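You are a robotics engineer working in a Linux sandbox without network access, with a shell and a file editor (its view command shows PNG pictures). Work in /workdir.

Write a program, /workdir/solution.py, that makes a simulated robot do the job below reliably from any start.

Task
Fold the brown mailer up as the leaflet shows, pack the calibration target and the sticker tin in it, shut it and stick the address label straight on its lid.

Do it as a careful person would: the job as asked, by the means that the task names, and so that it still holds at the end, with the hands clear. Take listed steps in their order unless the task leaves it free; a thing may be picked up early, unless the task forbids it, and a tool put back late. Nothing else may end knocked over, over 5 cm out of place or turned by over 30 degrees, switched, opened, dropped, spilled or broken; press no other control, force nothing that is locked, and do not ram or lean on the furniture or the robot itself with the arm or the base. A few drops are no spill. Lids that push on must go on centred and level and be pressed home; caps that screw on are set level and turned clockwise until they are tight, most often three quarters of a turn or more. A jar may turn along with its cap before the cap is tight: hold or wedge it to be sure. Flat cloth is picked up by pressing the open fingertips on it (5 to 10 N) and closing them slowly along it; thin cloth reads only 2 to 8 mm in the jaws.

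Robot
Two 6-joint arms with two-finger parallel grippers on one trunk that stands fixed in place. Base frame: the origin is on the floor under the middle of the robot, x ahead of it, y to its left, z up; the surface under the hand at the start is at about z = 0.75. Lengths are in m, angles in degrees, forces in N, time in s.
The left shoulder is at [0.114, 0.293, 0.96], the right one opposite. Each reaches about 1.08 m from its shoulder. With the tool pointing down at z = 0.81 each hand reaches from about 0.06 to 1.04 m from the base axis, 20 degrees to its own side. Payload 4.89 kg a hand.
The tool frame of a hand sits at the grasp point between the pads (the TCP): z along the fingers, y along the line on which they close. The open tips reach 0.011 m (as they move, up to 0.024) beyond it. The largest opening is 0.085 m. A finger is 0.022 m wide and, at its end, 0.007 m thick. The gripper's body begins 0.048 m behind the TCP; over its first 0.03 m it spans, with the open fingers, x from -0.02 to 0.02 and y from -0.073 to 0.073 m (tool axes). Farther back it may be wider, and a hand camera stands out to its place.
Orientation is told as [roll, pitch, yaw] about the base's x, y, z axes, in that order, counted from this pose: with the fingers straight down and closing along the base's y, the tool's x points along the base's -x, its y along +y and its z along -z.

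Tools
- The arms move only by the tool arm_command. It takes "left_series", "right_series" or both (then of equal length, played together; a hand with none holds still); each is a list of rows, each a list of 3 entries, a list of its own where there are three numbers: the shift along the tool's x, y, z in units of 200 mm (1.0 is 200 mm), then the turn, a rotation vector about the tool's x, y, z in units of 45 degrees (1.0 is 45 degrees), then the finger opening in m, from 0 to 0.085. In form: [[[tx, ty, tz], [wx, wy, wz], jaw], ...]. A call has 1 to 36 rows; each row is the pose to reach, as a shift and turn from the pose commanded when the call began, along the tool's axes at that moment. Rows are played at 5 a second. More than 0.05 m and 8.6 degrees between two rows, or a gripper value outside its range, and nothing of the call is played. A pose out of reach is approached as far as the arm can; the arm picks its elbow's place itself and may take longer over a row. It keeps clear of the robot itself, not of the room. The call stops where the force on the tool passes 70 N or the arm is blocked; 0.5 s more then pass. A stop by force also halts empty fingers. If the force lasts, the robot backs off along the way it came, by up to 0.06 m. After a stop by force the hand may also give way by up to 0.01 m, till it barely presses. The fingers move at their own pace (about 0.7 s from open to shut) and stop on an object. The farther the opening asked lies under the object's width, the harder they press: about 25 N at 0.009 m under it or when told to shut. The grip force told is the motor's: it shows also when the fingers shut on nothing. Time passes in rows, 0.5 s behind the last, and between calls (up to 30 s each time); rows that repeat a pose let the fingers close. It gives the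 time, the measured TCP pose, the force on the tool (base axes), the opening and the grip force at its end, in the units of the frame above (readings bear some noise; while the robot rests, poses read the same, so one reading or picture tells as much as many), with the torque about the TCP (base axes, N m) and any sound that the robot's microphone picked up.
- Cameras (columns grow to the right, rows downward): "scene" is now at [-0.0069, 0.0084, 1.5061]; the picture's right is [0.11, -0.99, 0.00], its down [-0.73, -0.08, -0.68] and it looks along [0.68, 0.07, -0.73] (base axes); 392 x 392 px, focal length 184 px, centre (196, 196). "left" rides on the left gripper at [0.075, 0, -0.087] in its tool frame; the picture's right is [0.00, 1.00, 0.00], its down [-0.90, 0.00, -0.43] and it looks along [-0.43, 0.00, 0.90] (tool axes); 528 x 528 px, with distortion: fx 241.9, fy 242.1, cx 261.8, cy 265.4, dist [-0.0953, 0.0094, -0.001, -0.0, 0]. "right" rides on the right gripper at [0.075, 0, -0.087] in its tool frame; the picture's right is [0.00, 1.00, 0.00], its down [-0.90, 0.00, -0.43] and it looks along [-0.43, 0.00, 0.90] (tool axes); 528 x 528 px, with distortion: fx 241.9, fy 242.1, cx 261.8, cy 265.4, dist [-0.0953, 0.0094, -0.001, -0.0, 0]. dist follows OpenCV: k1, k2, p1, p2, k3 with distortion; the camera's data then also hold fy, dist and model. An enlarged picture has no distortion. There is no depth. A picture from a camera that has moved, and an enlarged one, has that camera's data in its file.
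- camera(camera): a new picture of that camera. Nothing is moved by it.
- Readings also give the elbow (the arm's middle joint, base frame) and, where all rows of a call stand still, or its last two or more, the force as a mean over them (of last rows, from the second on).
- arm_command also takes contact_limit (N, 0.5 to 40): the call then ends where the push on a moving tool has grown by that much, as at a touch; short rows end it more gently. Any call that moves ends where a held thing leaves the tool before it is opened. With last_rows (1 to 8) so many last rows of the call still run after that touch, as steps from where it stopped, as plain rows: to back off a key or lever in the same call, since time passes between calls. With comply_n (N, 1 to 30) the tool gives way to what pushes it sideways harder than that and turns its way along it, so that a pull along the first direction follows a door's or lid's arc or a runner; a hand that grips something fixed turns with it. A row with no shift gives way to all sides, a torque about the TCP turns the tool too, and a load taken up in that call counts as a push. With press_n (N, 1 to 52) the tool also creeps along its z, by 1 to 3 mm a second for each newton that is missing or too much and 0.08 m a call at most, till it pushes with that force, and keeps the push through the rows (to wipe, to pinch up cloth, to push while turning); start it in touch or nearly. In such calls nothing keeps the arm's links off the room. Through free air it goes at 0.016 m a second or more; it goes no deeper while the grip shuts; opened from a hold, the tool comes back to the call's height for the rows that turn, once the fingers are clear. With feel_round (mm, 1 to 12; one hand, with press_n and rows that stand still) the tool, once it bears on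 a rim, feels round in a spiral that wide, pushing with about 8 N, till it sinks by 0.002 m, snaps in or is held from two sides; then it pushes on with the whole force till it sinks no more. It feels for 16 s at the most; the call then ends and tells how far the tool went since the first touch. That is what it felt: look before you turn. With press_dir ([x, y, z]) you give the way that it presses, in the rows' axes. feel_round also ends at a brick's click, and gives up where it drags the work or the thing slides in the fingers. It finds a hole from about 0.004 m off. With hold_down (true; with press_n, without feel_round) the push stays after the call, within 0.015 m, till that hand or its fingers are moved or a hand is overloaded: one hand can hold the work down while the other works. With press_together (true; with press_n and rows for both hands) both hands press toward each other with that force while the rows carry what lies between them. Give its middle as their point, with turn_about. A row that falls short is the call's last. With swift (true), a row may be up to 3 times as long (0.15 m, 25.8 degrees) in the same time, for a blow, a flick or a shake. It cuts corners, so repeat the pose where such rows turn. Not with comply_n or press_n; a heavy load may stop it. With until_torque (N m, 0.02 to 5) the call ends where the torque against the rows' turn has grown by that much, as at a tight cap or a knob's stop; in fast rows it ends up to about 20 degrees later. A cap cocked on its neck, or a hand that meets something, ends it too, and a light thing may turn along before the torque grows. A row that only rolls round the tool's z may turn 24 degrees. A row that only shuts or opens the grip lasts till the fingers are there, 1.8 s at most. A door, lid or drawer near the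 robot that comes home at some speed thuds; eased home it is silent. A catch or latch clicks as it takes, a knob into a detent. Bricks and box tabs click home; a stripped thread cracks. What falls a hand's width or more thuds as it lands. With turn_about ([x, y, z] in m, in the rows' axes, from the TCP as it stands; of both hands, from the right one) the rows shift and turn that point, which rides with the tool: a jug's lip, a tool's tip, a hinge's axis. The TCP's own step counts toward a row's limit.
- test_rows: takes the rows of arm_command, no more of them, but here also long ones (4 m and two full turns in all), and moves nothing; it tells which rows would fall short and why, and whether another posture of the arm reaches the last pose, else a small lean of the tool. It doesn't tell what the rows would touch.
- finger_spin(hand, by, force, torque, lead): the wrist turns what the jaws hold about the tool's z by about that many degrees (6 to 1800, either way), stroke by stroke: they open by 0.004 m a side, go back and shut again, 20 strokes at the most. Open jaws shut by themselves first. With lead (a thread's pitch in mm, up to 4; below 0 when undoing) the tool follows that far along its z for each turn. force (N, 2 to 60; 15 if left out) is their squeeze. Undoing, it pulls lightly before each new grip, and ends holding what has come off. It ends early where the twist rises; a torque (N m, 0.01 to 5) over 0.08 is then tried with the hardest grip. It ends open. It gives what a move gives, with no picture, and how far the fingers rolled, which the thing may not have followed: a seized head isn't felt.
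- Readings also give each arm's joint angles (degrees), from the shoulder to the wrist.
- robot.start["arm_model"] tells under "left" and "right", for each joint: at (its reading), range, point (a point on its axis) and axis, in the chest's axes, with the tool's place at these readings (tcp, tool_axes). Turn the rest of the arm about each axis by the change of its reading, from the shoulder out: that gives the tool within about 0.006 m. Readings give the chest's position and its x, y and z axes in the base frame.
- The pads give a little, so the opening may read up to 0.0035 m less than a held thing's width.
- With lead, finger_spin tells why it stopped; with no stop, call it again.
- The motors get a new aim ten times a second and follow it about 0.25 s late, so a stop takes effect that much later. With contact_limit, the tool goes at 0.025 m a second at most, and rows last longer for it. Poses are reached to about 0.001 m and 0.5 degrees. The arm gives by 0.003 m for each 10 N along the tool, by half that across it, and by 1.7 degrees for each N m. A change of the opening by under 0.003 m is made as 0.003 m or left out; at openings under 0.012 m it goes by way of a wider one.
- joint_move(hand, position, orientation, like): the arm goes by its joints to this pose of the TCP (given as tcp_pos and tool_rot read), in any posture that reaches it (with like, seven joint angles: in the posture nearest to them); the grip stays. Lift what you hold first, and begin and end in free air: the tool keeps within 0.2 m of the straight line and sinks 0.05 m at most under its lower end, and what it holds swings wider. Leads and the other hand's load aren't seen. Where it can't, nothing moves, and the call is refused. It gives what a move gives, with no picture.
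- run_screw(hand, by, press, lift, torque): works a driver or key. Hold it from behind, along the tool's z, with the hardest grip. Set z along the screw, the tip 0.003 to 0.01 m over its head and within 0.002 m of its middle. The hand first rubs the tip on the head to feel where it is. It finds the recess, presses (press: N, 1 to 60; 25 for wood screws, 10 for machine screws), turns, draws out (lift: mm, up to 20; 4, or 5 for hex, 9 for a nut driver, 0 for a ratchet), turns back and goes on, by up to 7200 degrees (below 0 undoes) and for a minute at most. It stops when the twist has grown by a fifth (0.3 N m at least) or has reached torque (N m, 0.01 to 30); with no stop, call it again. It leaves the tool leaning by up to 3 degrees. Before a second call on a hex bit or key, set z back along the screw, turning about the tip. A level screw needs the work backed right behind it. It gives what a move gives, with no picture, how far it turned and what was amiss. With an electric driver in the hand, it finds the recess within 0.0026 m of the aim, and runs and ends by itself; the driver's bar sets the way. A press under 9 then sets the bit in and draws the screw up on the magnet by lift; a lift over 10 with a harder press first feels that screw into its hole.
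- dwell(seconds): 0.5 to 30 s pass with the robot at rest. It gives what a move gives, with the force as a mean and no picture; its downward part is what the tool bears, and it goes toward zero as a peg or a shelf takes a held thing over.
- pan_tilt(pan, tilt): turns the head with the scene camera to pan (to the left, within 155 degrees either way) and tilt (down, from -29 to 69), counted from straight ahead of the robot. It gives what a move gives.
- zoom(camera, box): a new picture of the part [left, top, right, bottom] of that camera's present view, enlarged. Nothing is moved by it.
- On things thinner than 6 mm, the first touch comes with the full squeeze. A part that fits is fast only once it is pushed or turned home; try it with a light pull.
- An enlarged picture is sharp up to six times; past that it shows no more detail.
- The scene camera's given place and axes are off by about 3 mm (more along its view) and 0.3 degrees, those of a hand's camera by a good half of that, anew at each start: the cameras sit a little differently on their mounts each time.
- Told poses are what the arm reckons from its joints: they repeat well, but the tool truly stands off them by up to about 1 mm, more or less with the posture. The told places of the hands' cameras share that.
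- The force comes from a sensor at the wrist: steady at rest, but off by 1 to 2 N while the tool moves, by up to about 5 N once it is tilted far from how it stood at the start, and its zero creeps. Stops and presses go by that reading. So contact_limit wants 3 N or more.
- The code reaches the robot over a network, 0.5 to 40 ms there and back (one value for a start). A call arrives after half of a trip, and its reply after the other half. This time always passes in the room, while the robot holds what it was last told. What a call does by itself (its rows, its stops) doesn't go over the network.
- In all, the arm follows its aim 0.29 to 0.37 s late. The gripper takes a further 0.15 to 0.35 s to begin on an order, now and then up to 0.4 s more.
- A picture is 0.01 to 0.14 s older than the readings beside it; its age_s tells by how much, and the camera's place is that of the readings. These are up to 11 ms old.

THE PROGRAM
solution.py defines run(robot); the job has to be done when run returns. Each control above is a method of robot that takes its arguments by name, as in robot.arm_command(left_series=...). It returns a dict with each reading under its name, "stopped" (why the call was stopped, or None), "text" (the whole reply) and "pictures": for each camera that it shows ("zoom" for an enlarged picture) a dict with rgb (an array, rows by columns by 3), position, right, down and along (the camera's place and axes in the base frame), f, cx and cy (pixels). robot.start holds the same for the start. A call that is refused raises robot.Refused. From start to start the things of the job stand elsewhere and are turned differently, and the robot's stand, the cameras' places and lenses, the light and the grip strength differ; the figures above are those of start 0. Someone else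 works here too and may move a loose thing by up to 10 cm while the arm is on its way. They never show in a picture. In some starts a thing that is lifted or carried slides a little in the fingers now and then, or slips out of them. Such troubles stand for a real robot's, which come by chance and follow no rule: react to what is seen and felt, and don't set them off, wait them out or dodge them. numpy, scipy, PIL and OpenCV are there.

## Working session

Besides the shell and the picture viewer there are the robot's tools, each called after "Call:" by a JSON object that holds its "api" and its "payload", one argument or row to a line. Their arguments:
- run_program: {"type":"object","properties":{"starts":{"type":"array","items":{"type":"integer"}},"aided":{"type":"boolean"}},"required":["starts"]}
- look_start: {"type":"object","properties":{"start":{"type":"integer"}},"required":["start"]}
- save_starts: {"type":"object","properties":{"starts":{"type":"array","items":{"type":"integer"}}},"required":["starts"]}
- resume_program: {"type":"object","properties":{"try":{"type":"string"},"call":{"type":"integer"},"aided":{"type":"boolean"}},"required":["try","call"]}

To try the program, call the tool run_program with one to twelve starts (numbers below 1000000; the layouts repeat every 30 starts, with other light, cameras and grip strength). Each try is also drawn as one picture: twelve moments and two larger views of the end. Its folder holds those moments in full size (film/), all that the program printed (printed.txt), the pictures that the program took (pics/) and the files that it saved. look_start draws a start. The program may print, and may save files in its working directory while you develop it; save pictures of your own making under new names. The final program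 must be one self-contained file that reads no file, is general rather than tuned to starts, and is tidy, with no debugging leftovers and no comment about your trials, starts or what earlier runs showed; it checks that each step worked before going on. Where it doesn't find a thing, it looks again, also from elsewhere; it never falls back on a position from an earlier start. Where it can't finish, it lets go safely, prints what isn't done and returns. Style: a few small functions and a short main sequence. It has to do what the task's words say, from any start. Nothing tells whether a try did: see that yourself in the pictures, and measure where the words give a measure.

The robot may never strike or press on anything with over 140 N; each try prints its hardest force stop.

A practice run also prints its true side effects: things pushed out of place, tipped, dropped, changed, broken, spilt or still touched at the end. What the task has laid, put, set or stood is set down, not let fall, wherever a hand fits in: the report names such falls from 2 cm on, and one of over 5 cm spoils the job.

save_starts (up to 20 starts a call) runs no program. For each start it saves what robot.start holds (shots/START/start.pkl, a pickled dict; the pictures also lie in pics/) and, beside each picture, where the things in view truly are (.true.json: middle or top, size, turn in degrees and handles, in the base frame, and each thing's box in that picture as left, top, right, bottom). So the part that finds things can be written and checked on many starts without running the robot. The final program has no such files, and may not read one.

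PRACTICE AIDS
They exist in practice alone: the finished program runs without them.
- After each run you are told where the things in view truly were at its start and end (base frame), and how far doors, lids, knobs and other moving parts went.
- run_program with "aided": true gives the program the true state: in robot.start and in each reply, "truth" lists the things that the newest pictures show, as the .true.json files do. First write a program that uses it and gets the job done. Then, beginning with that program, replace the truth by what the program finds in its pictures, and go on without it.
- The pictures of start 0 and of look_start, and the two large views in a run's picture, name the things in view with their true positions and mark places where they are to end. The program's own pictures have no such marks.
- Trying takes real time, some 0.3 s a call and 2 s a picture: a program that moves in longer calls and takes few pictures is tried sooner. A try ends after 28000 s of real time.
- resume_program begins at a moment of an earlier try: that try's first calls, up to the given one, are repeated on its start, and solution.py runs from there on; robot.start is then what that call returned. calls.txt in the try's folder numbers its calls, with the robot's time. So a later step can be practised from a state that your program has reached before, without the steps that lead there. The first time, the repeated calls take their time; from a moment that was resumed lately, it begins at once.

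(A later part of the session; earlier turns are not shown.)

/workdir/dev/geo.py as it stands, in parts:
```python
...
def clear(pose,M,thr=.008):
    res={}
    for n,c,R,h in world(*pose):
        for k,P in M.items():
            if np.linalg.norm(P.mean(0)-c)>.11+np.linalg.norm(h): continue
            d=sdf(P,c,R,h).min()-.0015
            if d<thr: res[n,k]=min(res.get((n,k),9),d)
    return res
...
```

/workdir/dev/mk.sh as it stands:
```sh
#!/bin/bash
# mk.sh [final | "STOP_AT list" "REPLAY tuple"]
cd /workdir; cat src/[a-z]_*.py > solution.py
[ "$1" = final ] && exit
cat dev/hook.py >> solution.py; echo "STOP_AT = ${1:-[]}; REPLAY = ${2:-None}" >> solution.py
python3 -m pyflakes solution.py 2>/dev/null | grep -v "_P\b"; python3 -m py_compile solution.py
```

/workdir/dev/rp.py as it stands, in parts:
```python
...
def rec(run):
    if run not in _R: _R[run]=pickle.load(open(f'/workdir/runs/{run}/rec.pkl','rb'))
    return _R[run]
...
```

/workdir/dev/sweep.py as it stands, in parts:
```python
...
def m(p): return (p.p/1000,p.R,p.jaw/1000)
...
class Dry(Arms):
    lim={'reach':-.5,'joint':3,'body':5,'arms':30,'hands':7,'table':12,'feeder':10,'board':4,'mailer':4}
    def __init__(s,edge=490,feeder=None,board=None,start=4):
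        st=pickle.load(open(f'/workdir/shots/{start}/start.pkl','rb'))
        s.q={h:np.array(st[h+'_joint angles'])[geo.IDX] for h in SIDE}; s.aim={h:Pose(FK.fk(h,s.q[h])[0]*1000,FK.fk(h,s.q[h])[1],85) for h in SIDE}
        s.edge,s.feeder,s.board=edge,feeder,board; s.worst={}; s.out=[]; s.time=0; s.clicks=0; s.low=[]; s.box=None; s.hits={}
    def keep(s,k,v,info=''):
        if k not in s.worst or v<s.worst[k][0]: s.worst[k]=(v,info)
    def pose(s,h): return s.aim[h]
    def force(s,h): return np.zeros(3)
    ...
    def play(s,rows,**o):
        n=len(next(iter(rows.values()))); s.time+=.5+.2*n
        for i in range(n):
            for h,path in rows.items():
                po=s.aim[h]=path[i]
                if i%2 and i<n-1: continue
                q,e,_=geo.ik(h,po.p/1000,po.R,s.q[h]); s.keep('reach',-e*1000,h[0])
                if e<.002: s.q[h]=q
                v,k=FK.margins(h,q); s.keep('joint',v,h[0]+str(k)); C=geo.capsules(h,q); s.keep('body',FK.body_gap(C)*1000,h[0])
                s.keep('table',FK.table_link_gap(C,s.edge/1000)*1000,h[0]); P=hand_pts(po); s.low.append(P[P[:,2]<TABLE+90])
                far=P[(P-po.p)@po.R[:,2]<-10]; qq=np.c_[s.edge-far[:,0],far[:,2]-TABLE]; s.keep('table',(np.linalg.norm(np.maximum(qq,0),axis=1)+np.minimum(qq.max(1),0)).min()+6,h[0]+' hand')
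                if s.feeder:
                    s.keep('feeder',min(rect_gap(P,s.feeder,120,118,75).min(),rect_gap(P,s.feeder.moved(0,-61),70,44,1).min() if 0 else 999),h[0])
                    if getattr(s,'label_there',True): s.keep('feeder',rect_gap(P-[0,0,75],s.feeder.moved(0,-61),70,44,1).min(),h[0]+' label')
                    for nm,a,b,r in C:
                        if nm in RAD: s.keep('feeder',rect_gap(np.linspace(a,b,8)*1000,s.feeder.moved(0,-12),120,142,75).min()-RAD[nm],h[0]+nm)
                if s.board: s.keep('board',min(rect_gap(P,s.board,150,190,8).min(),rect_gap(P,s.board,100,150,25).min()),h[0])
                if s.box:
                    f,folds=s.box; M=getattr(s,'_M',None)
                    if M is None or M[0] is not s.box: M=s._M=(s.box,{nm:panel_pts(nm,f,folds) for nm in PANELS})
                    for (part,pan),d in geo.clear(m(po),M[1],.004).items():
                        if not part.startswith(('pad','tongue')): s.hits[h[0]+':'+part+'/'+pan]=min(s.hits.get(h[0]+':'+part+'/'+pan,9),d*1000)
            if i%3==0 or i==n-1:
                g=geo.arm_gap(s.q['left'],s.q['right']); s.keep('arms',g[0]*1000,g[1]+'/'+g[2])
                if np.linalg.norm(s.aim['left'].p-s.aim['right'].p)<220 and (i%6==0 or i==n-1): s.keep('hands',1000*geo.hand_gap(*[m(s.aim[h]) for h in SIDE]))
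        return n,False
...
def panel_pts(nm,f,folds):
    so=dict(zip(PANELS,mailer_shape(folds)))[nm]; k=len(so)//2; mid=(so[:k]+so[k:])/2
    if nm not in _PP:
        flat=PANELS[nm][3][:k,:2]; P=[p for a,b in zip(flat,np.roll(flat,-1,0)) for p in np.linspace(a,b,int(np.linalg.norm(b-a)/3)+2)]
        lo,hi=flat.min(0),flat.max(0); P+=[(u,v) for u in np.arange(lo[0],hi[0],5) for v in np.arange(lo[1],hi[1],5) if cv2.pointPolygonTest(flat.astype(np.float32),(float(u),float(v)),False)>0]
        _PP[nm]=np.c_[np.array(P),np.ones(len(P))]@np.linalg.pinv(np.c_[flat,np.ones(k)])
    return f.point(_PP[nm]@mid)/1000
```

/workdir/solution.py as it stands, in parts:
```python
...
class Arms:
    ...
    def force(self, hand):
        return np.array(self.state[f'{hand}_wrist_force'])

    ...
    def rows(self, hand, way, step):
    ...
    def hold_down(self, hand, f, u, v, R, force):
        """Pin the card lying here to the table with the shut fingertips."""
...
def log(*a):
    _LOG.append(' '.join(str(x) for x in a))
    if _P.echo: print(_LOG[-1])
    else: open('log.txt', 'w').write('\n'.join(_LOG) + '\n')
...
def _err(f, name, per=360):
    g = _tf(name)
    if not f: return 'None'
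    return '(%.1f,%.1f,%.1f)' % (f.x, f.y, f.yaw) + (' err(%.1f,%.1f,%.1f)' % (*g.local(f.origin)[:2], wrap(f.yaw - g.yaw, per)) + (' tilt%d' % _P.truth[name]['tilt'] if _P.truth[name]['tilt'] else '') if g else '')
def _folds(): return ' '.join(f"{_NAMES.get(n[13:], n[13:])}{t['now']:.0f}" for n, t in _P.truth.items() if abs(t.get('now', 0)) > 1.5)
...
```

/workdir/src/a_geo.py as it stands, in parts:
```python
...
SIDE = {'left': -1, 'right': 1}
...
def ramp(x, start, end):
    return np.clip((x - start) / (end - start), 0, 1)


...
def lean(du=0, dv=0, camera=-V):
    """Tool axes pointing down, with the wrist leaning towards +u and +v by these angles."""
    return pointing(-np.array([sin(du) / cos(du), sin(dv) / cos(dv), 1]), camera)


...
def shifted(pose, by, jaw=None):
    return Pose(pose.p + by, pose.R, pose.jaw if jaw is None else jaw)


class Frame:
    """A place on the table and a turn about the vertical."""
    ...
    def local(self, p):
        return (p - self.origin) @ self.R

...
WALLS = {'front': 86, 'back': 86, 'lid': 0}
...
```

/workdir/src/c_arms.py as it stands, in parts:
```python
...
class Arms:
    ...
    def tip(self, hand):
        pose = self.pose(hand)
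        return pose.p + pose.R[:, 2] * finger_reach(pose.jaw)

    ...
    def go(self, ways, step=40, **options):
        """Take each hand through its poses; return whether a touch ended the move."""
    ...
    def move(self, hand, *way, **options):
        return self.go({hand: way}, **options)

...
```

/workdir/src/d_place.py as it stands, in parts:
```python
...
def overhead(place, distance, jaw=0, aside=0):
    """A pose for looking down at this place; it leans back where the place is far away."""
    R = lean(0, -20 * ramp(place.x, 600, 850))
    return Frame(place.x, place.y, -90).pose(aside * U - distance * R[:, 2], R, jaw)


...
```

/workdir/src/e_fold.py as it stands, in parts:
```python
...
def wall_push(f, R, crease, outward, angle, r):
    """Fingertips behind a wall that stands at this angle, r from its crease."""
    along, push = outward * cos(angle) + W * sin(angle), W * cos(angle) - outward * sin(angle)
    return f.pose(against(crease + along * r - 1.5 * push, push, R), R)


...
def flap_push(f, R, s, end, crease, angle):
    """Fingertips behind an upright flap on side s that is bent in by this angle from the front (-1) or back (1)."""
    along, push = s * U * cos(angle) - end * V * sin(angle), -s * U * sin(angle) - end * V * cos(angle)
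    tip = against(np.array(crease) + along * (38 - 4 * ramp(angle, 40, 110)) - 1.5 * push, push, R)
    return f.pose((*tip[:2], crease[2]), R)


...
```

```bash
cd /workdir; for s in 13 2 3 14 18; do echo == $s; grep -E "target|tin|label |held|slide" runs/039_start$s/log.txt | grep -v -E "pack|put|_label"| cut -c1-100; done; sed -n 8,16p runs/039_start13/log.txt | cut -c1-120; cat runs/039_start13/printed.txt
```

```text
== 13
#16 21s slide_blank
   #88 stopped in row 6 (right hand): the held thing left the tool; the comma
   #91 stopped in row 2 (right hand): the held thing left the tool; the comma
   #93 stopped in row 2 (right hand): the held thing left the tool; the comma
   #117 stopped in row 2 (left hand): the held thing left the tool; the comman
   #134 calibration target (730.8,447.8,181.4) err(-0.8,-0.8,-0.6) sup 0.94
#134 285s pick calibration target
   #137 calibration target (731.1,448.1,181.6) err(-1.1,-1.0,-0.4) sup 0.97
   #151 calibration target (520.0,89.7,179.8) err(-1.0,-1.7,-0.2) sup 0.94
   #154 sticker tin (727.2,362.2,169.9) err(-2.0,-1.6,-0.1) sup 0.73
#154 315s pick sticker tin
   #157 sticker tin None sup 0.17
   #160 sticker tin (750.0,410.2,165.6) err(-1.9,-0.7,-0.4) sup 0.74
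#160 322s pick sticker tin
   #163 sticker tin (750.0,410.4,165.7) err(-1.8,-0.9,-0.3) sup 0.73
   #177 sticker tin (518.9,22.4,0.8) err(-2.9,-1.4,-0.2) sup 0.57
   #219 label (516.9,-326.1,256.7) err(-0.8,-0.3,-0.3) sup 0.90
   #229 label (507.7,37.2,-89.6) err(0.8,-2.3,0.4) tilt28 sup 0.84
   #246 label (506.4,40.0,-89.6) err(-1.0,0.4,0.4) tilt3 sup 0.95
== 2
#16 20s slide_blank
   #114 stopped in row 2 (left hand): the held thing left the tool; the comman heard: click
   #131 calibration target (738.8,283.2,178.7) err(-0.8,-0.3,-0.3) sup 0.94
#131 281s pick calibration target
   #134 calibration target (739.6,283.5,178.7) err(-1.6,-0.6,-0.3) sup 0.97
   #148 calibration target (618.0,-17.0,179.5) err(-1.0,0.0,-0.5) sup 0.94
   #151 sticker tin (731.1,198.0,166.9) err(-2.1,-0.5,-0.1) sup 0.71
#151 312s pick sticker tin
   #154 sticker tin (730.4,197.8,166.6) err(-1.4,-0.1,-0.4) sup 0.77
   #168 sticker tin (619.5,-84.6,0.4) err(-2.5,-0.4,0.4) sup 0.57
   #210 label (692.5,-359.9,300.1) err(0.1,0.5,0.1) sup 0.87
   #220 label (604.4,-70.4,-88.9) err(2.3,-2.7,0.1) tilt35 sup 0.84
   #237 label (605.2,-65.7,-88.9) err(-0.3,0.2,0.1) tilt3 sup 0.89
== 3
#16 19s slide_blank
   #115 stopped in row 2 (left hand): the held thing left the tool; the comman
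   #131 calibration target (692.2,407.8,219.4) err(-1.4,0.1,0.4) sup 0.94
#131 280s pick calibration target
   #134 calibration target (691.6,409.3,219.4) err(-1.8,-1.4,0.4) sup 0.97
   #148 calibration target (566.3,90.3,179.4) err(-0.3,-1.3,-0.6) sup 0.94
   #151 sticker tin (741.0,337.1,27.2) err(-1.4,-0.5,0.2) sup 0.79
#151 309s pick sticker tin
   #154 sticker tin (741.2,338.4,27.3) err(-2.2,-1.6,0.3) sup 0.79
   #168 sticker tin (567.7,23.0,0.6) err(-2.7,-2.0,-0.4) sup 0.65
   #210 label (617.6,-343.7,260.0) err(-0.2,-0.4,0.0) sup 0.92
   #220 label (555.3,38.1,-89.8) err(-0.1,-1.7,0.2) tilt35 sup 0.84
   #237 label (552.2,38.4,-89.8) err(-1.4,0.2,0.2) tilt3 sup 0.95
== 14
#16 22s slide_blank
#28 46s slide_blank
   #125 stopped in row 2 (left hand): the held thing left the tool; the comman
   #143 calibration target (798.5,498.5,185.2) err(-0.5,0.5,0.2) sup 0.94
#143 304s pick calibration target
   #146 calibration target (798.6,499.3,185.1) err(-0.6,-0.3,0.1) sup 0.94
   #160 calibration target (620.9,230.4,179.2) err(-0.9,-0.4,0.2) sup 0.94
   #163 sticker tin (800.8,413.9,173.1) err(-2.7,-1.2,0.1) sup 0.71
#163 332s pick sticker tin
   #166 sticker tin (799.8,413.6,172.9) err(-1.7,-0.8,-0.1) sup 0.74
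   #180 sticker tin (614.4,150.1,1.8) err(-2.4,-1.1,-0.2) sup 0.56
   #222 label (622.6,-157.1,258.0) err(-0.6,-1.6,0.0) sup 0.88
   #232 label (601.7,172.9,-88.5) err(-0.9,-1.3,0.5) tilt35 sup 0.86
   #249 label (597.7,172.7,-89.4) err(-2.7,0.7,-0.4) tilt3 sup 0.69
== 18
#16 20s slide_blank
   #130 calibration target (661.2,410.2,251.8) err(-0.3,0.1,-0.2) sup 0.94
#130 279s pick calibration target
   #133 calibration target (660.2,411.0,251.8) err(-0.7,-1.1,-0.2) sup 0.97
   #147 calibration target (619.3,118.1,179.8) err(-0.3,-0.1,-0.2) sup 0.94
   #150 sticker tin (740.1,375.8,59.3) err(1.0,0.7,-0.7) sup 0.78
#150 308s pick sticker tin
   #153 sticker tin (739.8,377.8,59.8) err(-0.6,-0.6,-0.2) sup 0.77
   #167 sticker tin (620.9,50.0,0.9) err(-1.9,0.0,-0.1) sup 0.57
   #209 label (689.7,-221.7,283.8) err(0.4,2.7,-0.2) sup 0.90
   #219 label (601.6,68.6,-88.9) err(2.4,-3.4,1.1) tilt34 sup 0.85
   #236 label (606.5,71.2,-90.5) err(0.7,1.5,0.5) tilt3 sup 0.95
   #24 mailer (465.2,61.1,-91.1) err(-1.1,-0.9,-0.1) sup 0.90 | 
#24 43s raise_front_wall
   #27 stopped in row 3 (left hand): the force on the tool changed by as much
#31 68s crease_back_wall
   #35 stopped in row 3 (left hand): the force on the tool changed by as much
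   #44 mailer (465.9,58.1,-91.4) err(-1.1,-0.1,-0.4) sup 0.95 front=81 back=31 lid=6 | back34 front80
#44 94s raise_back_wall
   #47 stopped in row 3 (right hand): the force on the tool changed by as muc
   #58 mailer (464.3,58.5,-90.8) err(-1.5,-0.7,0.2) sup 0.86 front=81 back=85 lid=4 | Rbe-13 back88 Lbe-13 front80
```

```bash
cd /workdir; python3 - <<'E'
p='dev/sweep.py'; s=open(p).read()
s=s.replace("if i%2 and i<n-1: continue\n                q,e","if i%2 and i<n-1 and not getattr(s,'fine',0): continue\n                q,e").replace("'body':5","'body':10")
open(p,'w').write(s)
E
cat > /tmp/t4.py <<'E'
import sys; sys.path.insert(0,'/workdir/dev')
from sweep import *
import rp
print(rp.rec('039_start11')[85][2]['text'][-420:])
for y in (94,20,160):
  for du,dv in ((20,-35),(30,-30),(30,-25),(20,-25),(35,-20),(25,-18)):
    f=Frame(412,y,-90); a=Dry(390); a.fine=1; a.go({h:[overhead(f,240,aside=SIDE[h]*150)] for h in SIDE}); a.worst={}
    R=lean(du,dv)
    at=lambda angle,r=43: wall_push(f,R,np.array([25,-51.5,1.5]),-V,angle,r)
    a.go({'left':[f.pose((15,28,90),lean(0,25)),f.pose((15,28,7),lean(0,25))],'right':[f.pose((25,-135,60),R),f.pose((25,-122,-20),R)]})
    for ang in range(-24,133,6):
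        a.box=(f,{'front':max(ang,0)}); a.move('right',at(ang,43+11*ramp(ang,0,130)))
    a.move('right',shifted(at(132,54),-W*19)); a.hits={k:round(v) for k,v in a.hits.items() if 'right' in k or k[0]=='r'}
    print(y,du,dv,{k:(round(v),i) for k,(v,i) in a.worst.items() if k!='reach'},a.hits)
E
OMP_NUM_THREADS=1 python3 /tmp/t4.py
```

```text
 reach, approached as far as the arm can: row 9 (row 9: the arm would meet the robot's body; short by 0.011 m and 0.0 degrees)
left joints allow a turn about the tool's z of: [190.0, -150.0]
right joints allow a turn about the tool's z of: [110.0, 0.0]
chest position: [0.0001, -0.0, 0.9601]
chest axes: [[1.0, 0.0, 0.0], [0.0, 1.0, 0.0], [0.0, 0.0, 1.0]]
head pan, tilt: [5.9, 57.1]
stops so far: 2, the hardest at 70 N
94 20 -35 {'joint': (19, 'r2'), 'body': (-5, 'r'), 'table': (41, 'l hand'), 'arms': (94, 'w3/w3'), 'hands': (37, '')} {'r:knuckle+/front': 0, 'r:heel+/front': 2, 'r:link+/front': 3, 'r:knuckle-/front': -4, 'r:heel-/front': -5, 'r:link-/front': -3, 'r:coupler-/front': -2, 'r:coupler-/right front ear': 3}
94 30 -30 {'joint': (14, 'r2'), 'body': (1, 'r'), 'table': (41, 'l hand'), 'arms': (88, 'w3/w3'), 'hands': (37, '')} {'r:knuckle+/front': -2, 'r:heel+/front': 2, 'r:link+/front': 0, 'r:knuckle-/front': -7, 'r:heel-/front': -6, 'r:heel-/right front ear': -1, 'r:link-/front': -6, 'r:coupler-/front': -7, 'r:coupler-/right front ear': -7}
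94 30 -25 {'joint': (14, 'r2'), 'body': (14, 'r'), 'table': (41, 'l hand'), 'arms': (81, 'w3/w3'), 'hands': (36, '')} {'r:knuckle+/front': -2, 'r:heel+/front': 2, 'r:link+/front': 0, 'r:knuckle-/front': -7, 'r:heel-/front': -6, 'r:heel-/right front ear': -2, 'r:link-/front': -6, 'r:coupler-/front': -7, 'r:coupler-/right front ear': -7}
94 20 -25 {'joint': (19, 'r2'), 'body': (27, 'r'), 'table': (41, 'l hand'), 'arms': (78, 'w3/w3'), 'hands': (24, '')} {'r:knuckle+/front': 1, 'r:heel+/front': 4, 'r:link+/front': 3, 'r:knuckle-/front': -4, 'r:heel-/front': -4, 'r:link-/front': -2, 'r:coupler-/front': -2, 'r:coupler-/right front ear': 3}
94 35 -20 {'joint': (12, 'r2'), 'body': (15, 'r'), 'table': (41, 'l hand'), 'arms': (75, 'w3/w3'), 'hands': (29, '')} {'r:knuckle+/front': -2, 'r:heel+/front': 3, 'r:link+/front': -1, 'r:knuckle-/front': -8, 'r:heel-/front': -6, 'r:heel-/right front ear': -3, 'r:link-/front': -7, 'r:coupler-/front': -7, 'r:coupler-/right front ear': -7}
94 25 -18 {'joint': (17, 'r2'), 'body': (48, 'r'), 'table': (41, 'l hand'), 'arms': (68, 'w3/w3'), 'hands': (28, '')} {'r:knuckle+/front': 1, 'r:link+/front': 3, 'r:knuckle-/front': -4, 'r:heel-/front': -5, 'r:heel-/right front ear': 1, 'r:link-/front': -3, 'r:coupler-/front': -4, 'r:coupler-/right front ear': -2}
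20 20 -35 {'joint': (7, 'r2'), 'body': (8, 'r'), 'table': (41, 'l hand'), 'arms': (94, 'w3/w3'), 'hands': (37, '')} {'r:knuckle+/front': 0, 'r:heel+/front': 2, 'r:link+/front': 3, 'r:knuckle-/front': -4, 'r:heel-/front': -5, 'r:link-/front': -3, 'r:coupler-/front': -2, 'r:coupler-/right front ear': 3}
20 30 -30 {'joint': (3, 'r2'), 'body': (1, 'r'), 'table': (41, 'l hand'), 'arms': (88, 'w3/w3'), 'hands': (37, '')} {'r:knuckle+/front': -2, 'r:heel+/front': 2, 'r:link+/front': 0, 'r:knuckle-/front': -7, 'r:heel-/front': -6, 'r:heel-/right front ear': -1, 'r:link-/front': -6, 'r:coupler-/front': -7, 'r:coupler-/right front ear': -7}
20 30 -25 {'joint': (3, 'r2'), 'body': (15, 'r'), 'table': (41, 'l hand'), 'arms': (81, 'w3/w3'), 'hands': (36, '')} {'r:knuckle+/front': -2, 'r:heel+/front': 2, 'r:link+/front': 0, 'r:knuckle-/front': -7, 'r:heel-/front': -6, 'r:heel-/right front ear': -2, 'r:link-/front': -6, 'r:coupler-/front': -7, 'r:coupler-/right front ear': -7}
20 20 -25 {'joint': (8, 'r2'), 'body': (40, 'r'), 'table': (41, 'l hand'), 'arms': (78, 'w3/w3'), 'hands': (24, '')} {'r:knuckle+/front': 1, 'r:heel+/front': 4, 'r:link+/front': 3, 'r:knuckle-/front': -4, 'r:heel-/front': -4, 'r:link-/front': -2, 'r:coupler-/front': -2, 'r:coupler-/right front ear': 3}
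20 35 -20 {'joint': (1, 'r2'), 'body': (15, 'r'), 'table': (41, 'l hand'), 'arms': (75, 'w3/w3'), 'hands': (29, '')} {'r:knuckle+/front': -2, 'r:heel+/front': 3, 'r:link+/front': -1, 'r:knuckle-/front': -8, 'r:heel-/front': -6, 'r:heel-/right front ear': -3, 'r:link-/front': -7, 'r:coupler-/front': -7, 'r:coupler-/right front ear': -7}
20 25 -18 {'joint': (6, 'r2'), 'body': (48, 'r'), 'table': (41, 'l hand'), 'arms': (68, 'w3/w3'), 'hands': (28, '')} {'r:knuckle+/front': 1, 'r:link+/front': 3, 'r:knuckle-/front': -4, 'r:heel-/front': -5, 'r:heel-/right front ear': 1, 'r:link-/front': -3, 'r:coupler-/front': -4, 'r:coupler-/right front ear': -2}
160 20 -35 {'joint': (29, 'r2'), 'body': (-28, 'r'), 'table': (41, 'l hand'), 'arms': (94, 'w3/w3'), 'hands': (37, '')} {'r:knuckle+/front': 0, 'r:heel+/front': 2, 'r:link+/front': 3, 'r:knuckle-/front': -4, 'r:heel-/front': -5, 'r:link-/front': -3, 'r:coupler-/front': -2, 'r:coupler-/right front ear': 3}
160 30 -30 {'joint': (24, 'r2'), 'body': (1, 'r'), 'table': (41, 'l hand'), 'arms': (88, 'w3/w3'), 'hands': (37, '')} {'r:knuckle+/front': -2, 'r:heel+/front': 2, 'r:link+/front': 0, 'r:knuckle-/front': -7, 'r:heel-/front': -6, 'r:heel-/right front ear': -1, 'r:link-/front': -6, 'r:coupler-/front': -7, 'r:coupler-/right front ear': -7}
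160 30 -25 {'joint': (24, 'r2'), 'body': (15, 'r'), 'table': (41, 'l hand'), 'arms': (81, 'w3/w3'), 'hands': (36, '')} {'r:knuckle+/front': -2, 'r:heel+/front': 2, 'r:link+/front': 0, 'r:knuckle-/front': -7, 'r:heel-/front': -6, 'r:heel-/right front ear': -2, 'r:link-/front': -6, 'r:coupler-/front': -7, 'r:coupler-/right front ear': -7}
160 20 -25 {'joint': (29, 'r2'), 'body': (3, 'r'), 'table': (41, 'l hand'), 'arms': (78, 'w3/w3'), 'hands': (24, '')} {'r:knuckle+/front': 1, 'r:heel+/front': 4, 'r:link+/front': 3, 'r:knuckle-/front': -4, 'r:heel-/front': -4, 'r:link-/front': -2, 'r:coupler-/front': -2, 'r:coupler-/right front ear': 3}
160 35 -20 {'joint': (22, 'r2'), 'body': (14, 'r'), 'table': (41, 'l hand'), 'arms': (75, 'w3/w3'), 'hands': (29, '')} {'r:knuckle+/front': -2, 'r:heel+/front': 3, 'r:link+/front': -1, 'r:knuckle-/front': -8, 'r:heel-/front': -6, 'r:heel-/right front ear': -3, 'r:link-/front': -7, 'r:coupler-/front': -7, 'r:coupler-/right front ear': -7}
160 25 -18 {'joint': (27, 'r2'), 'body': (32, 'r'), 'table': (41, 'l hand'), 'arms': (68, 'w3/w3'), 'hands': (28, '')} {'r:knuckle+/front': 1, 'r:link+/front': 3, 'r:knuckle-/front': -4, 'r:heel-/front': -5, 'r:heel-/right front ear': 1, 'r:link-/front': -3, 'r:coupler-/front': -4, 'r:coupler-/right front ear': -2}
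```

```bash
cd /workdir; cat > /tmp/t4.py <<'E'
import sys; sys.path.insert(0,'/workdir/dev')
from sweep import *
for x,y in ((412,94),(412,0),(412,180),(612,-60)):
  for du,dv in ((25,-24),(22,-24)):
    f=Frame(x,y,-90); a=Dry(x-22); a.fine=1; a.go({h:[overhead(f,240,aside=SIDE[h]*150)] for h in SIDE}); a.worst={}
    R=lean(du,dv)
    at=lambda angle,r=43: wall_push(f,R,np.array([25,-51.5,1.5]),-V,angle,r)
    a.box=(f,{})
    a.go({'left':[f.pose((15,28,90),lean(0,25)),f.pose((15,28,7),lean(0,25))],'right':[f.pose((25,-135,60),R),f.pose((25,-130,0),R),at(-30,58)]},step=10)
    print(a.hits,f.local(a.tip('right')) if 0 else ''); a.box=None
    for ang in range(-30,133,6): a.move('right',at(ang,43+14*ramp(ang,30,-30)+11*ramp(ang,0,130)))
    a.move('right',shifted(at(132,54),-W*19))
    print(x,y,du,dv,{k:(round(v),i) for k,(v,i) in a.worst.items() if k!='reach'})
for s,hand in ((1,'right'),(-1,'left')):
  for way in ([(190,85,90,48,-25),(160,88,25,48,-25)],[(165,90,110,25,-20),(152,88,25,42,-25)],[(160,92,110,25,-10),(145,90,22,42,-25)],[(160,100,110,25,0),(145,95,22,42,-20)]):
   for back in (82,90):
    f=Frame(512,60,-90); a=Dry(490); a.fine=1; a.go({h:[overhead(f,240,aside=SIDE[h]*150)] for h in SIDE}); a.worst={}
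    a.box=(f,{**WALLS,'back':back,hand+' back ear':-12}); a.low=[]
    a.move(hand,*[f.pose((s*u,v,w),lean(s*du,dv)) for u,v,w,du,dv in way],flap_push(f,lean(48*s,-25),s,1,(85*s,55,19),-22),step=6)
    P=f.local(np.vstack(a.low)); P=P[P[:,2]<80]; k=(s*P[:,0]).argmax()
    print(hand,way,back,{k:round(v) for k,v in a.hits.items()},P[k].round(),P[(s*P[:,0]+P[:,1]).argmax()].round())
E
OMP_NUM_THREADS=1 python3 /tmp/t4.py
```

```text
{'r:knuckle-/front': np.float64(-5.87113065615604), 'r:heel-/front': np.float64(-4.3910763159142014), 'r:link-/front': np.float64(-6.75510631960493), 'r:coupler-/front': np.float64(-4.734542762491736), 'r:knuckle+/front': np.float64(-6.1324323533212945), 'r:heel+/front': np.float64(-3.3126531444036567), 'r:link+/front': np.float64(-4.1577127677234635), 'r:heel-/right front ear': np.float64(1.0349256286949111), 'r:coupler-/right front ear': np.float64(-2.6059064570959847)} 
412 94 25 -24 {'joint': (16, 'r2'), 'body': (19, 'r'), 'table': (41, 'l hand'), 'arms': (78, 'w3/w3'), 'hands': (31, '')}
{'r:knuckle-/front': np.float64(-6.361022270051997), 'r:heel-/front': np.float64(-4.296728319651981), 'r:knuckle+/front': np.float64(-5.192142444131966), 'r:link+/front': np.float64(-3.591876472981903), 'r:heel-/right front ear': np.float64(1.8763042781377222), 'r:link-/front': np.float64(-6.703003988534892), 'r:coupler-/front': np.float64(-5.586837899438851), 'r:coupler-/right front ear': np.float64(-2.783223062035415), 'r:heel+/front': np.float64(-2.154881178700615)} 
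412 94 22 -24 {'joint': (18, 'r2'), 'body': (28, 'r'), 'table': (41, 'l hand'), 'arms': (77, 'w3/w3'), 'hands': (26, '')}
{'r:knuckle-/front': np.float64(-5.87113065615604), 'r:heel-/front': np.float64(-4.391076315914203), 'r:link-/front': np.float64(-6.755106319604933), 'r:coupler-/front': np.float64(-4.734542762491736), 'r:knuckle+/front': np.float64(-6.1324323533212945), 'r:heel+/front': np.float64(-3.3126531444036567), 'r:link+/front': np.float64(-4.1577127677234635), 'r:heel-/right front ear': np.float64(1.0349256286949138), 'r:coupler-/right front ear': np.float64(-2.6059064570959847)} 
412 0 25 -24 {'joint': (2, 'r2'), 'body': (20, 'r'), 'table': (41, 'l hand'), 'arms': (78, 'w3/w3'), 'hands': (31, '')}
{'r:knuckle-/front': np.float64(-6.361022270051997), 'r:heel-/front': np.float64(-4.296728319651983), 'r:knuckle+/front': np.float64(-5.192142444131966), 'r:link+/front': np.float64(-3.591876472981903), 'r:heel-/right front ear': np.float64(1.8763042781377308), 'r:link-/front': np.float64(-6.703003988534892), 'r:coupler-/front': np.float64(-5.586837899438856), 'r:coupler-/right front ear': np.float64(-2.7832230620354133), 'r:heel+/front': np.float64(-2.154881178700615)} 
412 0 22 -24 {'joint': (3, 'r2'), 'body': (28, 'r'), 'table': (41, 'l hand'), 'arms': (77, 'w3/w3'), 'hands': (26, '')}
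{'r:knuckle-/front': np.float64(-5.8711306561560415), 'r:heel-/front': np.float64(-4.391076315914203), 'r:link-/front': np.float64(-6.755106319604921), 'r:coupler-/front': np.float64(-4.7345427624917304), 'r:knuckle+/front': np.float64(-6.132432353321313), 'r:heel+/front': np.float64(-3.3126531444036513), 'r:link+/front': np.float64(-4.15771276772345), 'r:heel-/right front ear': np.float64(1.0349256286948887), 'r:coupler-/right front ear': np.float64(-2.6059064570959865)} 
412 180 25 -24 {'joint': (29, 'l2'), 'body': (9, 'r'), 'table': (41, 'l hand'), 'arms': (78, 'w3/w3'), 'hands': (31, '')}
{'r:knuckle-/front': np.float64(-6.3610222700519925), 'r:heel-/front': np.float64(-4.296728319651977), 'r:knuckle+/front': np.float64(-5.192142444131974), 'r:link+/front': np.float64(-3.5918764729819066), 'r:heel-/right front ear': np.float64(1.876304278137744), 'r:link-/front': np.float64(-6.703003988534868), 'r:coupler-/front': np.float64(-5.586837899438861), 'r:coupler-/right front ear': np.float64(-2.7832230620354115), 'r:heel+/front': np.float64(-2.154881178700637)} 
412 180 22 -24 {'joint': (29, 'l2'), 'body': (5, 'r'), 'table': (41, 'l hand'), 'arms': (77, 'w3/w3'), 'hands': (26, '')}
{'r:knuckle-/front': np.float64(-5.8711306561560415), 'r:heel-/front': np.float64(-4.391076315914152), 'r:link-/front': np.float64(-6.755106319604935), 'r:coupler-/front': np.float64(-4.734542762491745), 'r:knuckle+/front': np.float64(-6.132432353321313), 'r:heel+/front': np.float64(-3.312653144403636), 'r:link+/front': np.float64(-4.157712767723436), 'r:heel-/right front ear': np.float64(1.034925628694971), 'r:coupler-/right front ear': np.float64(-2.6059064570959847)} 
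612 -60 25 -24 {'joint': (14, 'r2'), 'body': (124, 'r'), 'table': (41, 'l hand'), 'arms': (78, 'w3/w3'), 'hands': (31, '')}
{'r:knuckle-/front': np.float64(-6.361022270051944), 'r:heel-/front': np.float64(-4.296728319651983), 'r:knuckle+/front': np.float64(-5.192142444131949), 'r:link+/front': np.float64(-3.591876472981903), 'r:heel-/right front ear': np.float64(1.8763042781377413), 'r:link-/front': np.float64(-6.703003988534904), 'r:coupler-/front': np.float64(-5.586837899438856), 'r:coupler-/right front ear': np.float64(-2.783223062035465), 'r:heel+/front': np.float64(-2.1548811787005975)} 
612 -60 22 -24 {'joint': (15, 'r2'), 'body': (126, 'r'), 'table': (41, 'l hand'), 'arms': (77, 'w3/w3'), 'hands': (26, '')}
right [(190, 85, 90, 48, -25), (160, 88, 25, 48, -25)] 82 {'r:coupler+/right wing': 1} [293.  64.  78.] [292.  70.  76.]
right [(190, 85, 90, 48, -25), (160, 88, 25, 48, -25)] 90 {'r:coupler+/right wing': -1, 'r:knuckle+/right back ear': 3, 'r:driver+/right wing': 1} [293.  64.  78.] [292.  70.  76.]
right [(165, 90, 110, 25, -20), (152, 88, 25, 42, -25)] 82 {'r:coupler+/right wing': 1} [264.  64.  77.] [264.  70.  75.]
right [(165, 90, 110, 25, -20), (152, 88, 25, 42, -25)] 90 {'r:coupler+/right wing': -1, 'r:knuckle+/right back ear': 3, 'r:driver+/right wing': 1} [264.  64.  77.] [264.  70.  75.]
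right [(160, 92, 110, 25, -10), (145, 90, 22, 42, -25)] 82 {'r:coupler+/right wing': 1} [258.  69.  74.] [258.  76.  79.]
right [(160, 92, 110, 25, -10), (145, 90, 22, 42, -25)] 90 {'r:coupler+/right wing': -1, 'r:driver+/right wing': 1, 'r:knuckle+/right back ear': 3} [258.  69.  74.] [258.  76.  79.]
right [(160, 100, 110, 25, 0), (145, 95, 22, 42, -20)] 82 {'r:coupler+/right wing': 1} [259.  83.  75.] [258.  91.  79.]
right [(160, 100, 110, 25, 0), (145, 95, 22, 42, -20)] 90 {'r:coupler+/right wing': -1, 'r:driver+/right wing': 1, 'r:knuckle+/right back ear': 3} [259.  83.  75.] [258.  91.  79.]
left [(190, 85, 90, 48, -25), (160, 88, 25, 48, -25)] 82 {'l:coupler-/left wing': 1} [-293.   64.   78.] [-292.   70.   76.]
left [(190, 85, 90, 48, -25), (160, 88, 25, 48, -25)] 90 {'l:coupler-/left wing': -1, 'l:knuckle-/left back ear': 3, 'l:driver-/left wing': 1} [-293.   64.   78.] [-292.   70.   76.]
left [(165, 90, 110, 25, -20), (152, 88, 25, 42, -25)] 82 {'l:coupler-/left wing': 1} [-264.   64.   77.] [-264.   70.   75.]
left [(165, 90, 110, 25, -20), (152, 88, 25, 42, -25)] 90 {'l:coupler-/left wing': -1, 'l:knuckle-/left back ear': 3, 'l:driver-/left wing': 1} [-264.   64.   77.] [-264.   70.   75.]
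left [(160, 92, 110, 25, -10), (145, 90, 22, 42, -25)] 82 {'l:coupler-/left wing': 1} [-258.   69.   74.] [-258.   76.   79.]
left [(160, 92, 110, 25, -10), (145, 90, 22, 42, -25)] 90 {'l:coupler-/left wing': -1, 'l:driver-/left wing': 1, 'l:knuckle-/left back ear': 3} [-258.   69.   74.] [-258.   76.   79.]
left [(160, 100, 110, 25, 0), (145, 95, 22, 42, -20)] 82 {'l:coupler-/left wing': 1} [-259.   83.   75.] [-258.   91.   79.]
left [(160, 100, 110, 25, 0), (145, 95, 22, 42, -20)] 90 {'l:coupler-/left wing': -1, 'l:driver-/left wing': 1, 'l:knuckle-/left back ear': 3} [-259.   83.   75.] [-258.   91.   79.]
```

```bash
cd /workdir; cat > /tmp/t4.py <<'E'
import sys; sys.path.insert(0,'/workdir/dev')
from sweep import *
import sweep
f=Frame(512,60,-90)
def need(pose):
    last=None
    for th in range(0,150,2):
        M={nm:panel_pts(nm,f,{'front':th}) for nm in ('front','right front ear')}
        c=geo.clear(m(pose),M,0)
        if not c: return th,last
        last=min(c,key=c.get)[0]
for (du,dv),rf,a0 in (((20,-35),lambda a:43+11*ramp(a,0,130),-24),((24,-24),lambda a:43+13*ramp(a,30,-18)+11*ramp(a,0,130),-18),((24,-24),lambda a:50+7*ramp(a,20,-18)+4*ramp(a,0,130),-18)):
    R=lean(du,dv); at=lambda a:wall_push(f,R,np.array([25,-51.5,1.5]),-V,a,rf(a))
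    print(du,dv,f.local(at(a0).p+24*at(a0).R[:,2]),[(a,*need(at(a))) for a in range(a0,70,6)])
    print([need(f.pose(p,R)) for p in ((25,-135,60),(25,-128,10),(25,-122,-10),(25,-122,-20))])
E
OMP_NUM_THREADS=1 python3 /tmp/t4.py
```

```text
20 -35 [ 34.06   -89.7903 -28.9271] [(-24, 30, 'link+'), (-18, 28, 'link+'), (-12, 30, 'link+'), (-6, 30, 'link+'), (0, 30, 'link-'), (6, 24, 'pad+'), (12, 28, 'pad+'), (18, 30, 'pad+'), (24, 34, 'pad+'), (30, 0, None), (36, 0, None), (42, 0, None), (48, 0, None), (54, 0, None), (60, 0, None), (66, 0, None)]
[(0, None), (0, None), (0, None), (0, None)]
24 -24 [  33.7987 -103.0979  -28.2963] [(-18, 28, 'link+'), (-12, 28, 'link+'), (-6, 28, 'link+'), (0, 28, 'link-'), (6, 24, 'pad+'), (12, 28, 'pad+'), (18, 32, 'pad+'), (24, 38, 'pad+'), (30, 0, None), (36, 0, None), (42, 0, None), (48, 0, None), (54, 0, None), (60, 0, None), (66, 0, None)]
[(0, None), (0, None), (0, None), (0, None)]
24 -24 [  33.7987 -104.049   -28.6054] [(-18, 26, 'link+'), (-12, 26, 'link+'), (-6, 12, 'pad+'), (0, 16, 'pad+'), (6, 20, 'pad+'), (12, 24, 'pad+'), (18, 30, 'pad+'), (24, 0, None), (30, 0, None), (36, 0, None), (42, 0, None), (48, 0, None), (54, 0, None), (60, 0, None), (66, 0, None)]
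[(0, None), (0, None), (0, None), (0, None)]
```

```bash
cd /workdir; dev/mk.sh "[]" "('039_start12',24)"; cat >> solution.py <<'E'

def raise_front_wall(arms, f):
    for name, R, rf, way, a0 in (('new', lean(24, -24), lambda a: 48 + 11 * ramp(a, 40, -9) + 6 * ramp(a, 40, 130), ((32, -135, 60), (32, -120, -19)), -9),
                                 ('old', lean(20, -35), lambda a: 43 + 11 * ramp(a, 0, 130), ((25, -135, 60), (25, -122, -20)), -24)):
        at = lambda a: wall_push(f, R, np.array([25, -51.5, 1.5]), -V, a, rf(a))
        if name == 'new':
            arms.go({'left': [f.pose((15, 28, 90), lean(0, 25))], 'right': [f.pose(p, R) for p in way]})
            arms.hold_down('left', f, 15, 28, lean(0, 25), 25)
        else:
            arms.move('right', *[f.pose(p, R) for p in way[1:]])
        poses = arms.rows('right', [at(a) for a in (a0, a0 + 3, a0 + 6, a0 + 9, a0 + 12)], 4)
        for p in poses:
            arms.move('right', p)
            log(name, np.round(f.local(arms.tip('right'))), np.round(arms.force('right') @ f.R), np.round(arms.force('left') @ f.R), _folds(), _err(f, 'brown mailer')[-18:])
        arms.move('right', *poses[::-1])
    raise _Stop
E
```

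```text
(no output)
```

Call:
{"api": "resume_program", "payload": {
  "try": "039_start12",
  "call": 24,
  "aided": true
}}

```text
start 12: the program ran to its end; ended at 79 s after 27 calls; force stops 0; side effects: pk mailer is still touched; picture: runs/045_start12/film.png
truly, at the start (base frame, m): brown mailer middle [0.64, 0.171, 0.751], turned -131.0 degrees; calibration target middle [0.634, 0.509, 0.766], turned 109.0 degrees; brown mailer inside top [0.643, 0.168, 0.753], turned -131.0 degrees; sticker tin middle [0.551, 0.488, 0.766], turned 97.0 degrees; address label middle [0.533, -0.278, 0.825], turned -70.0 degrees; brown mailer right inner wall middle [0.522, 0.033, 0.751], turned to -0.0 degrees (shut 90.0, open 0.0); brown mailer right wall top middle [0.542, 0.057, 0.751], turned to -0.0 degrees (shut 90.0, open 0.0); brown mailer right outer wall middle [0.563, 0.081, 0.751], turned to -0.0 degrees (shut 90.0, open 0.0); brown mailer right back ear middle [0.63, 0.038, 0.751], turned to 0.0 degrees (shut 90.0, open 0.0); kitting board middle [0.597, 0.5, 0.754], turned 104.0 degrees; brown mailer right lid wing middle [0.697, -0.008, 0.751], turned to 0.0 degrees (shut 90.0, open 0.0); brown mailer right front ear middle [0.51, 0.141, 0.751], turned to -0.0 degrees (shut 90.0, open 0.0); brown mailer back wall middle [0.701, 0.118, 0.751], turned to -0.0 degrees (shut 90.0, open 0.0); brown mailer lid middle [0.761, 0.067, 0.751], turned to -0.0 degrees (shut 90.0, open 0.0); brown mailer front wall middle [0.579, 0.223, 0.751], turned to 0.0 degrees (shut 90.0, open 0.0); label feeder middle [0.591, -0.258, 0.787], turned -70.0 degrees
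truly, at the end (base frame, m): brown mailer middle [0.467, 0.084, 0.751], turned -89.0 degrees; calibration target middle [0.634, 0.509, 0.766], turned 109.0 degrees; brown mailer inside top [0.471, 0.084, 0.753], turned -89.0 degrees; sticker tin middle [0.551, 0.488, 0.766], turned 97.0 degrees; brown mailer back wall middle [0.548, 0.084, 0.752], turned to 0.3 degrees (shut 90.0, open 0.0); brown mailer front wall middle [0.387, 0.083, 0.752], turned to 1.2 degrees (shut 90.0, open 0.0); brown mailer right front ear middle [0.389, -0.024, 0.752], turned to 0.0 degrees (shut 90.0, open 0.0); brown mailer right back ear middle [0.547, -0.023, 0.752], turned to 0.1 degrees (shut 90.0, open 0.0); brown mailer right outer wall middle [0.468, -0.034, 0.752], turned to 0.3 degrees (shut 90.0, open 0.0); brown mailer lid middle [0.627, 0.085, 0.752], turned to -0.0 degrees (shut 90.0, open 0.0); brown mailer left back ear middle [0.545, 0.192, 0.752], turned to 0.0 degrees (shut 90.0, open 0.0); brown mailer left outer wall middle [0.466, 0.201, 0.752], turned to 0.2 degrees (shut 90.0, open 0.0); brown mailer right wall top middle [0.469, -0.066, 0.752], turned to 0.0 degrees (shut 90.0, open 0.0); brown mailer left front ear middle [0.387, 0.19, 0.752], turned to -0.8 degrees (shut 90.0, open 0.0); brown mailer right lid wing middle [0.628, -0.013, 0.752], turned to 0.0 degrees (shut 90.0, open 0.0); brown mailer left lid wing middle [0.626, 0.183, 0.752], turned to 0.0 degrees (shut 90.0, open 0.0)
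truly, parts that move: brown mailer right inner wall turns from 90 (shut) to 0 (open) degrees: -0 at the start, -0 to -0 on the way, -0 at the end; brown mailer right wall top turns from 90 (shut) to 0 (open) degrees: -0 at the start, -0 to -0 on the way, 0 at the end; brown mailer right outer wall turns from 90 (shut) to 0 (open) degrees: -0 at the start, -0 to 0.3 on the way, 0.3 at the end; brown mailer right back ear turns from 90 (shut) to 0 (open) degrees: 0 at the start, 0 to 0.1 on the way, 0.1 at the end; brown mailer right lid wing turns from 90 (shut) to 0 (open) degrees: 0 at the start, 0 to 0 on the way, 0 at the end; brown mailer right front ear turns from 90 (shut) to 0 (open) degrees: -0 at the start, -0 to -0 on the way, 0 at the end; brown mailer back wall turns from 90 (shut) to 0 (open) degrees: -0 at the start, -0 to 1.7 on the way, 0.3 at the end; brown mailer lid turns from 90 (shut) to 0 (open) degrees: -0 at the start, -0 to -0 on the way, -0 at the end
```

```bash
cd /workdir; tail -n +9 runs/045*/log.txt | grep -v "changed by" | cut -c1-200
```

```text
new [  31. -117.  -19.] [-0.  1.  1.] [-1. -1. 23.]  err(-0.9,-0.2,0.3)
new [  31. -114.  -20.] [-0. -0.  1.] [-1. -1. 24.]  err(-0.9,-0.2,0.3)
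new [  32. -113.  -21.] [-1. -2.  1.] [-1. -1. 24.]  err(-0.9,-0.2,0.3)
new [  32. -113.  -18.] [-0. -2.  0.] [-1. -1. 24.] front3 err(-0.9,-0.2,0.3)
new [  32. -112.  -15.] [-1. -2. -1.] [-1. -1. 24.] front5 err(-0.9,-0.2,0.3)
new [  32. -112.  -13.] [ 0. -2. -1.] [-1. -1. 24.] front7 err(-0.9,-0.2,0.3)
new [  32. -112.  -10.] [-1. -3. -2.] [-1. -1. 24.] front8 .9,-0.2,0.3) tilt1
old [  24. -118.  -20.] [-1.  0.  1.] [-1. -1. 24.]  err(-0.9,-0.2,0.3)
old [  26. -114.  -21.] [-1.  1.  2.] [-1. -1. 23.]  err(-0.9,-0.2,0.3)
old [  26. -111.  -22.] [-0.  1.  1.] [-1. -1. 23.]  err(-0.9,-0.2,0.3)
old [  28. -107.  -23.] [-1.  1.  1.] [-0. -1. 24.]  err(-0.9,-0.2,0.3)
old [  28. -105.  -24.] [-2. -5.  1.] [-1. -1. 24.]  err(-0.9,-0.2,0.3)
old [  30. -103.  -25.] [-2. -7.  1.] [-0.  1. 23.] front2 err(-0.9,-0.2,0.3)
old [  31. -100.  -26.] [-1. -8.  0.] [-1.  2. 25.] front4 rr(-1.9,-1.1,-0.7)
old [ 32. -97. -27.] [-1. -8. -0.] [-1.  3. 25.] front7 rr(-1.9,-2.1,-0.7)
old [ 33. -94. -28.] [ -0. -12.   1.] [-0.  5. 24.] front9 rr(-1.9,-2.1,-0.7)
old [ 33. -93. -27.] [ 0. -7. -0.] [-1.  5. 25.] front9 rr(-2.0,-2.1,-1.7)
old [ 33. -94. -25.] [-0. -1. -1.] [-1.  5. 25.] front9 0,-2.1,-1.7) tilt1
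old [ 32. -94. -23.] [ 1.  0. -1.] [-1.  5. 26.] front9 0,-2.1,-1.7) tilt1
old [ 32. -95. -21.] [-1.  0. -1.] [-0.  5. 26.] back2 front9 0,-2.1,-1.7) tilt2
dev stop
end #51 79s real 42s cpu 7s | 
```

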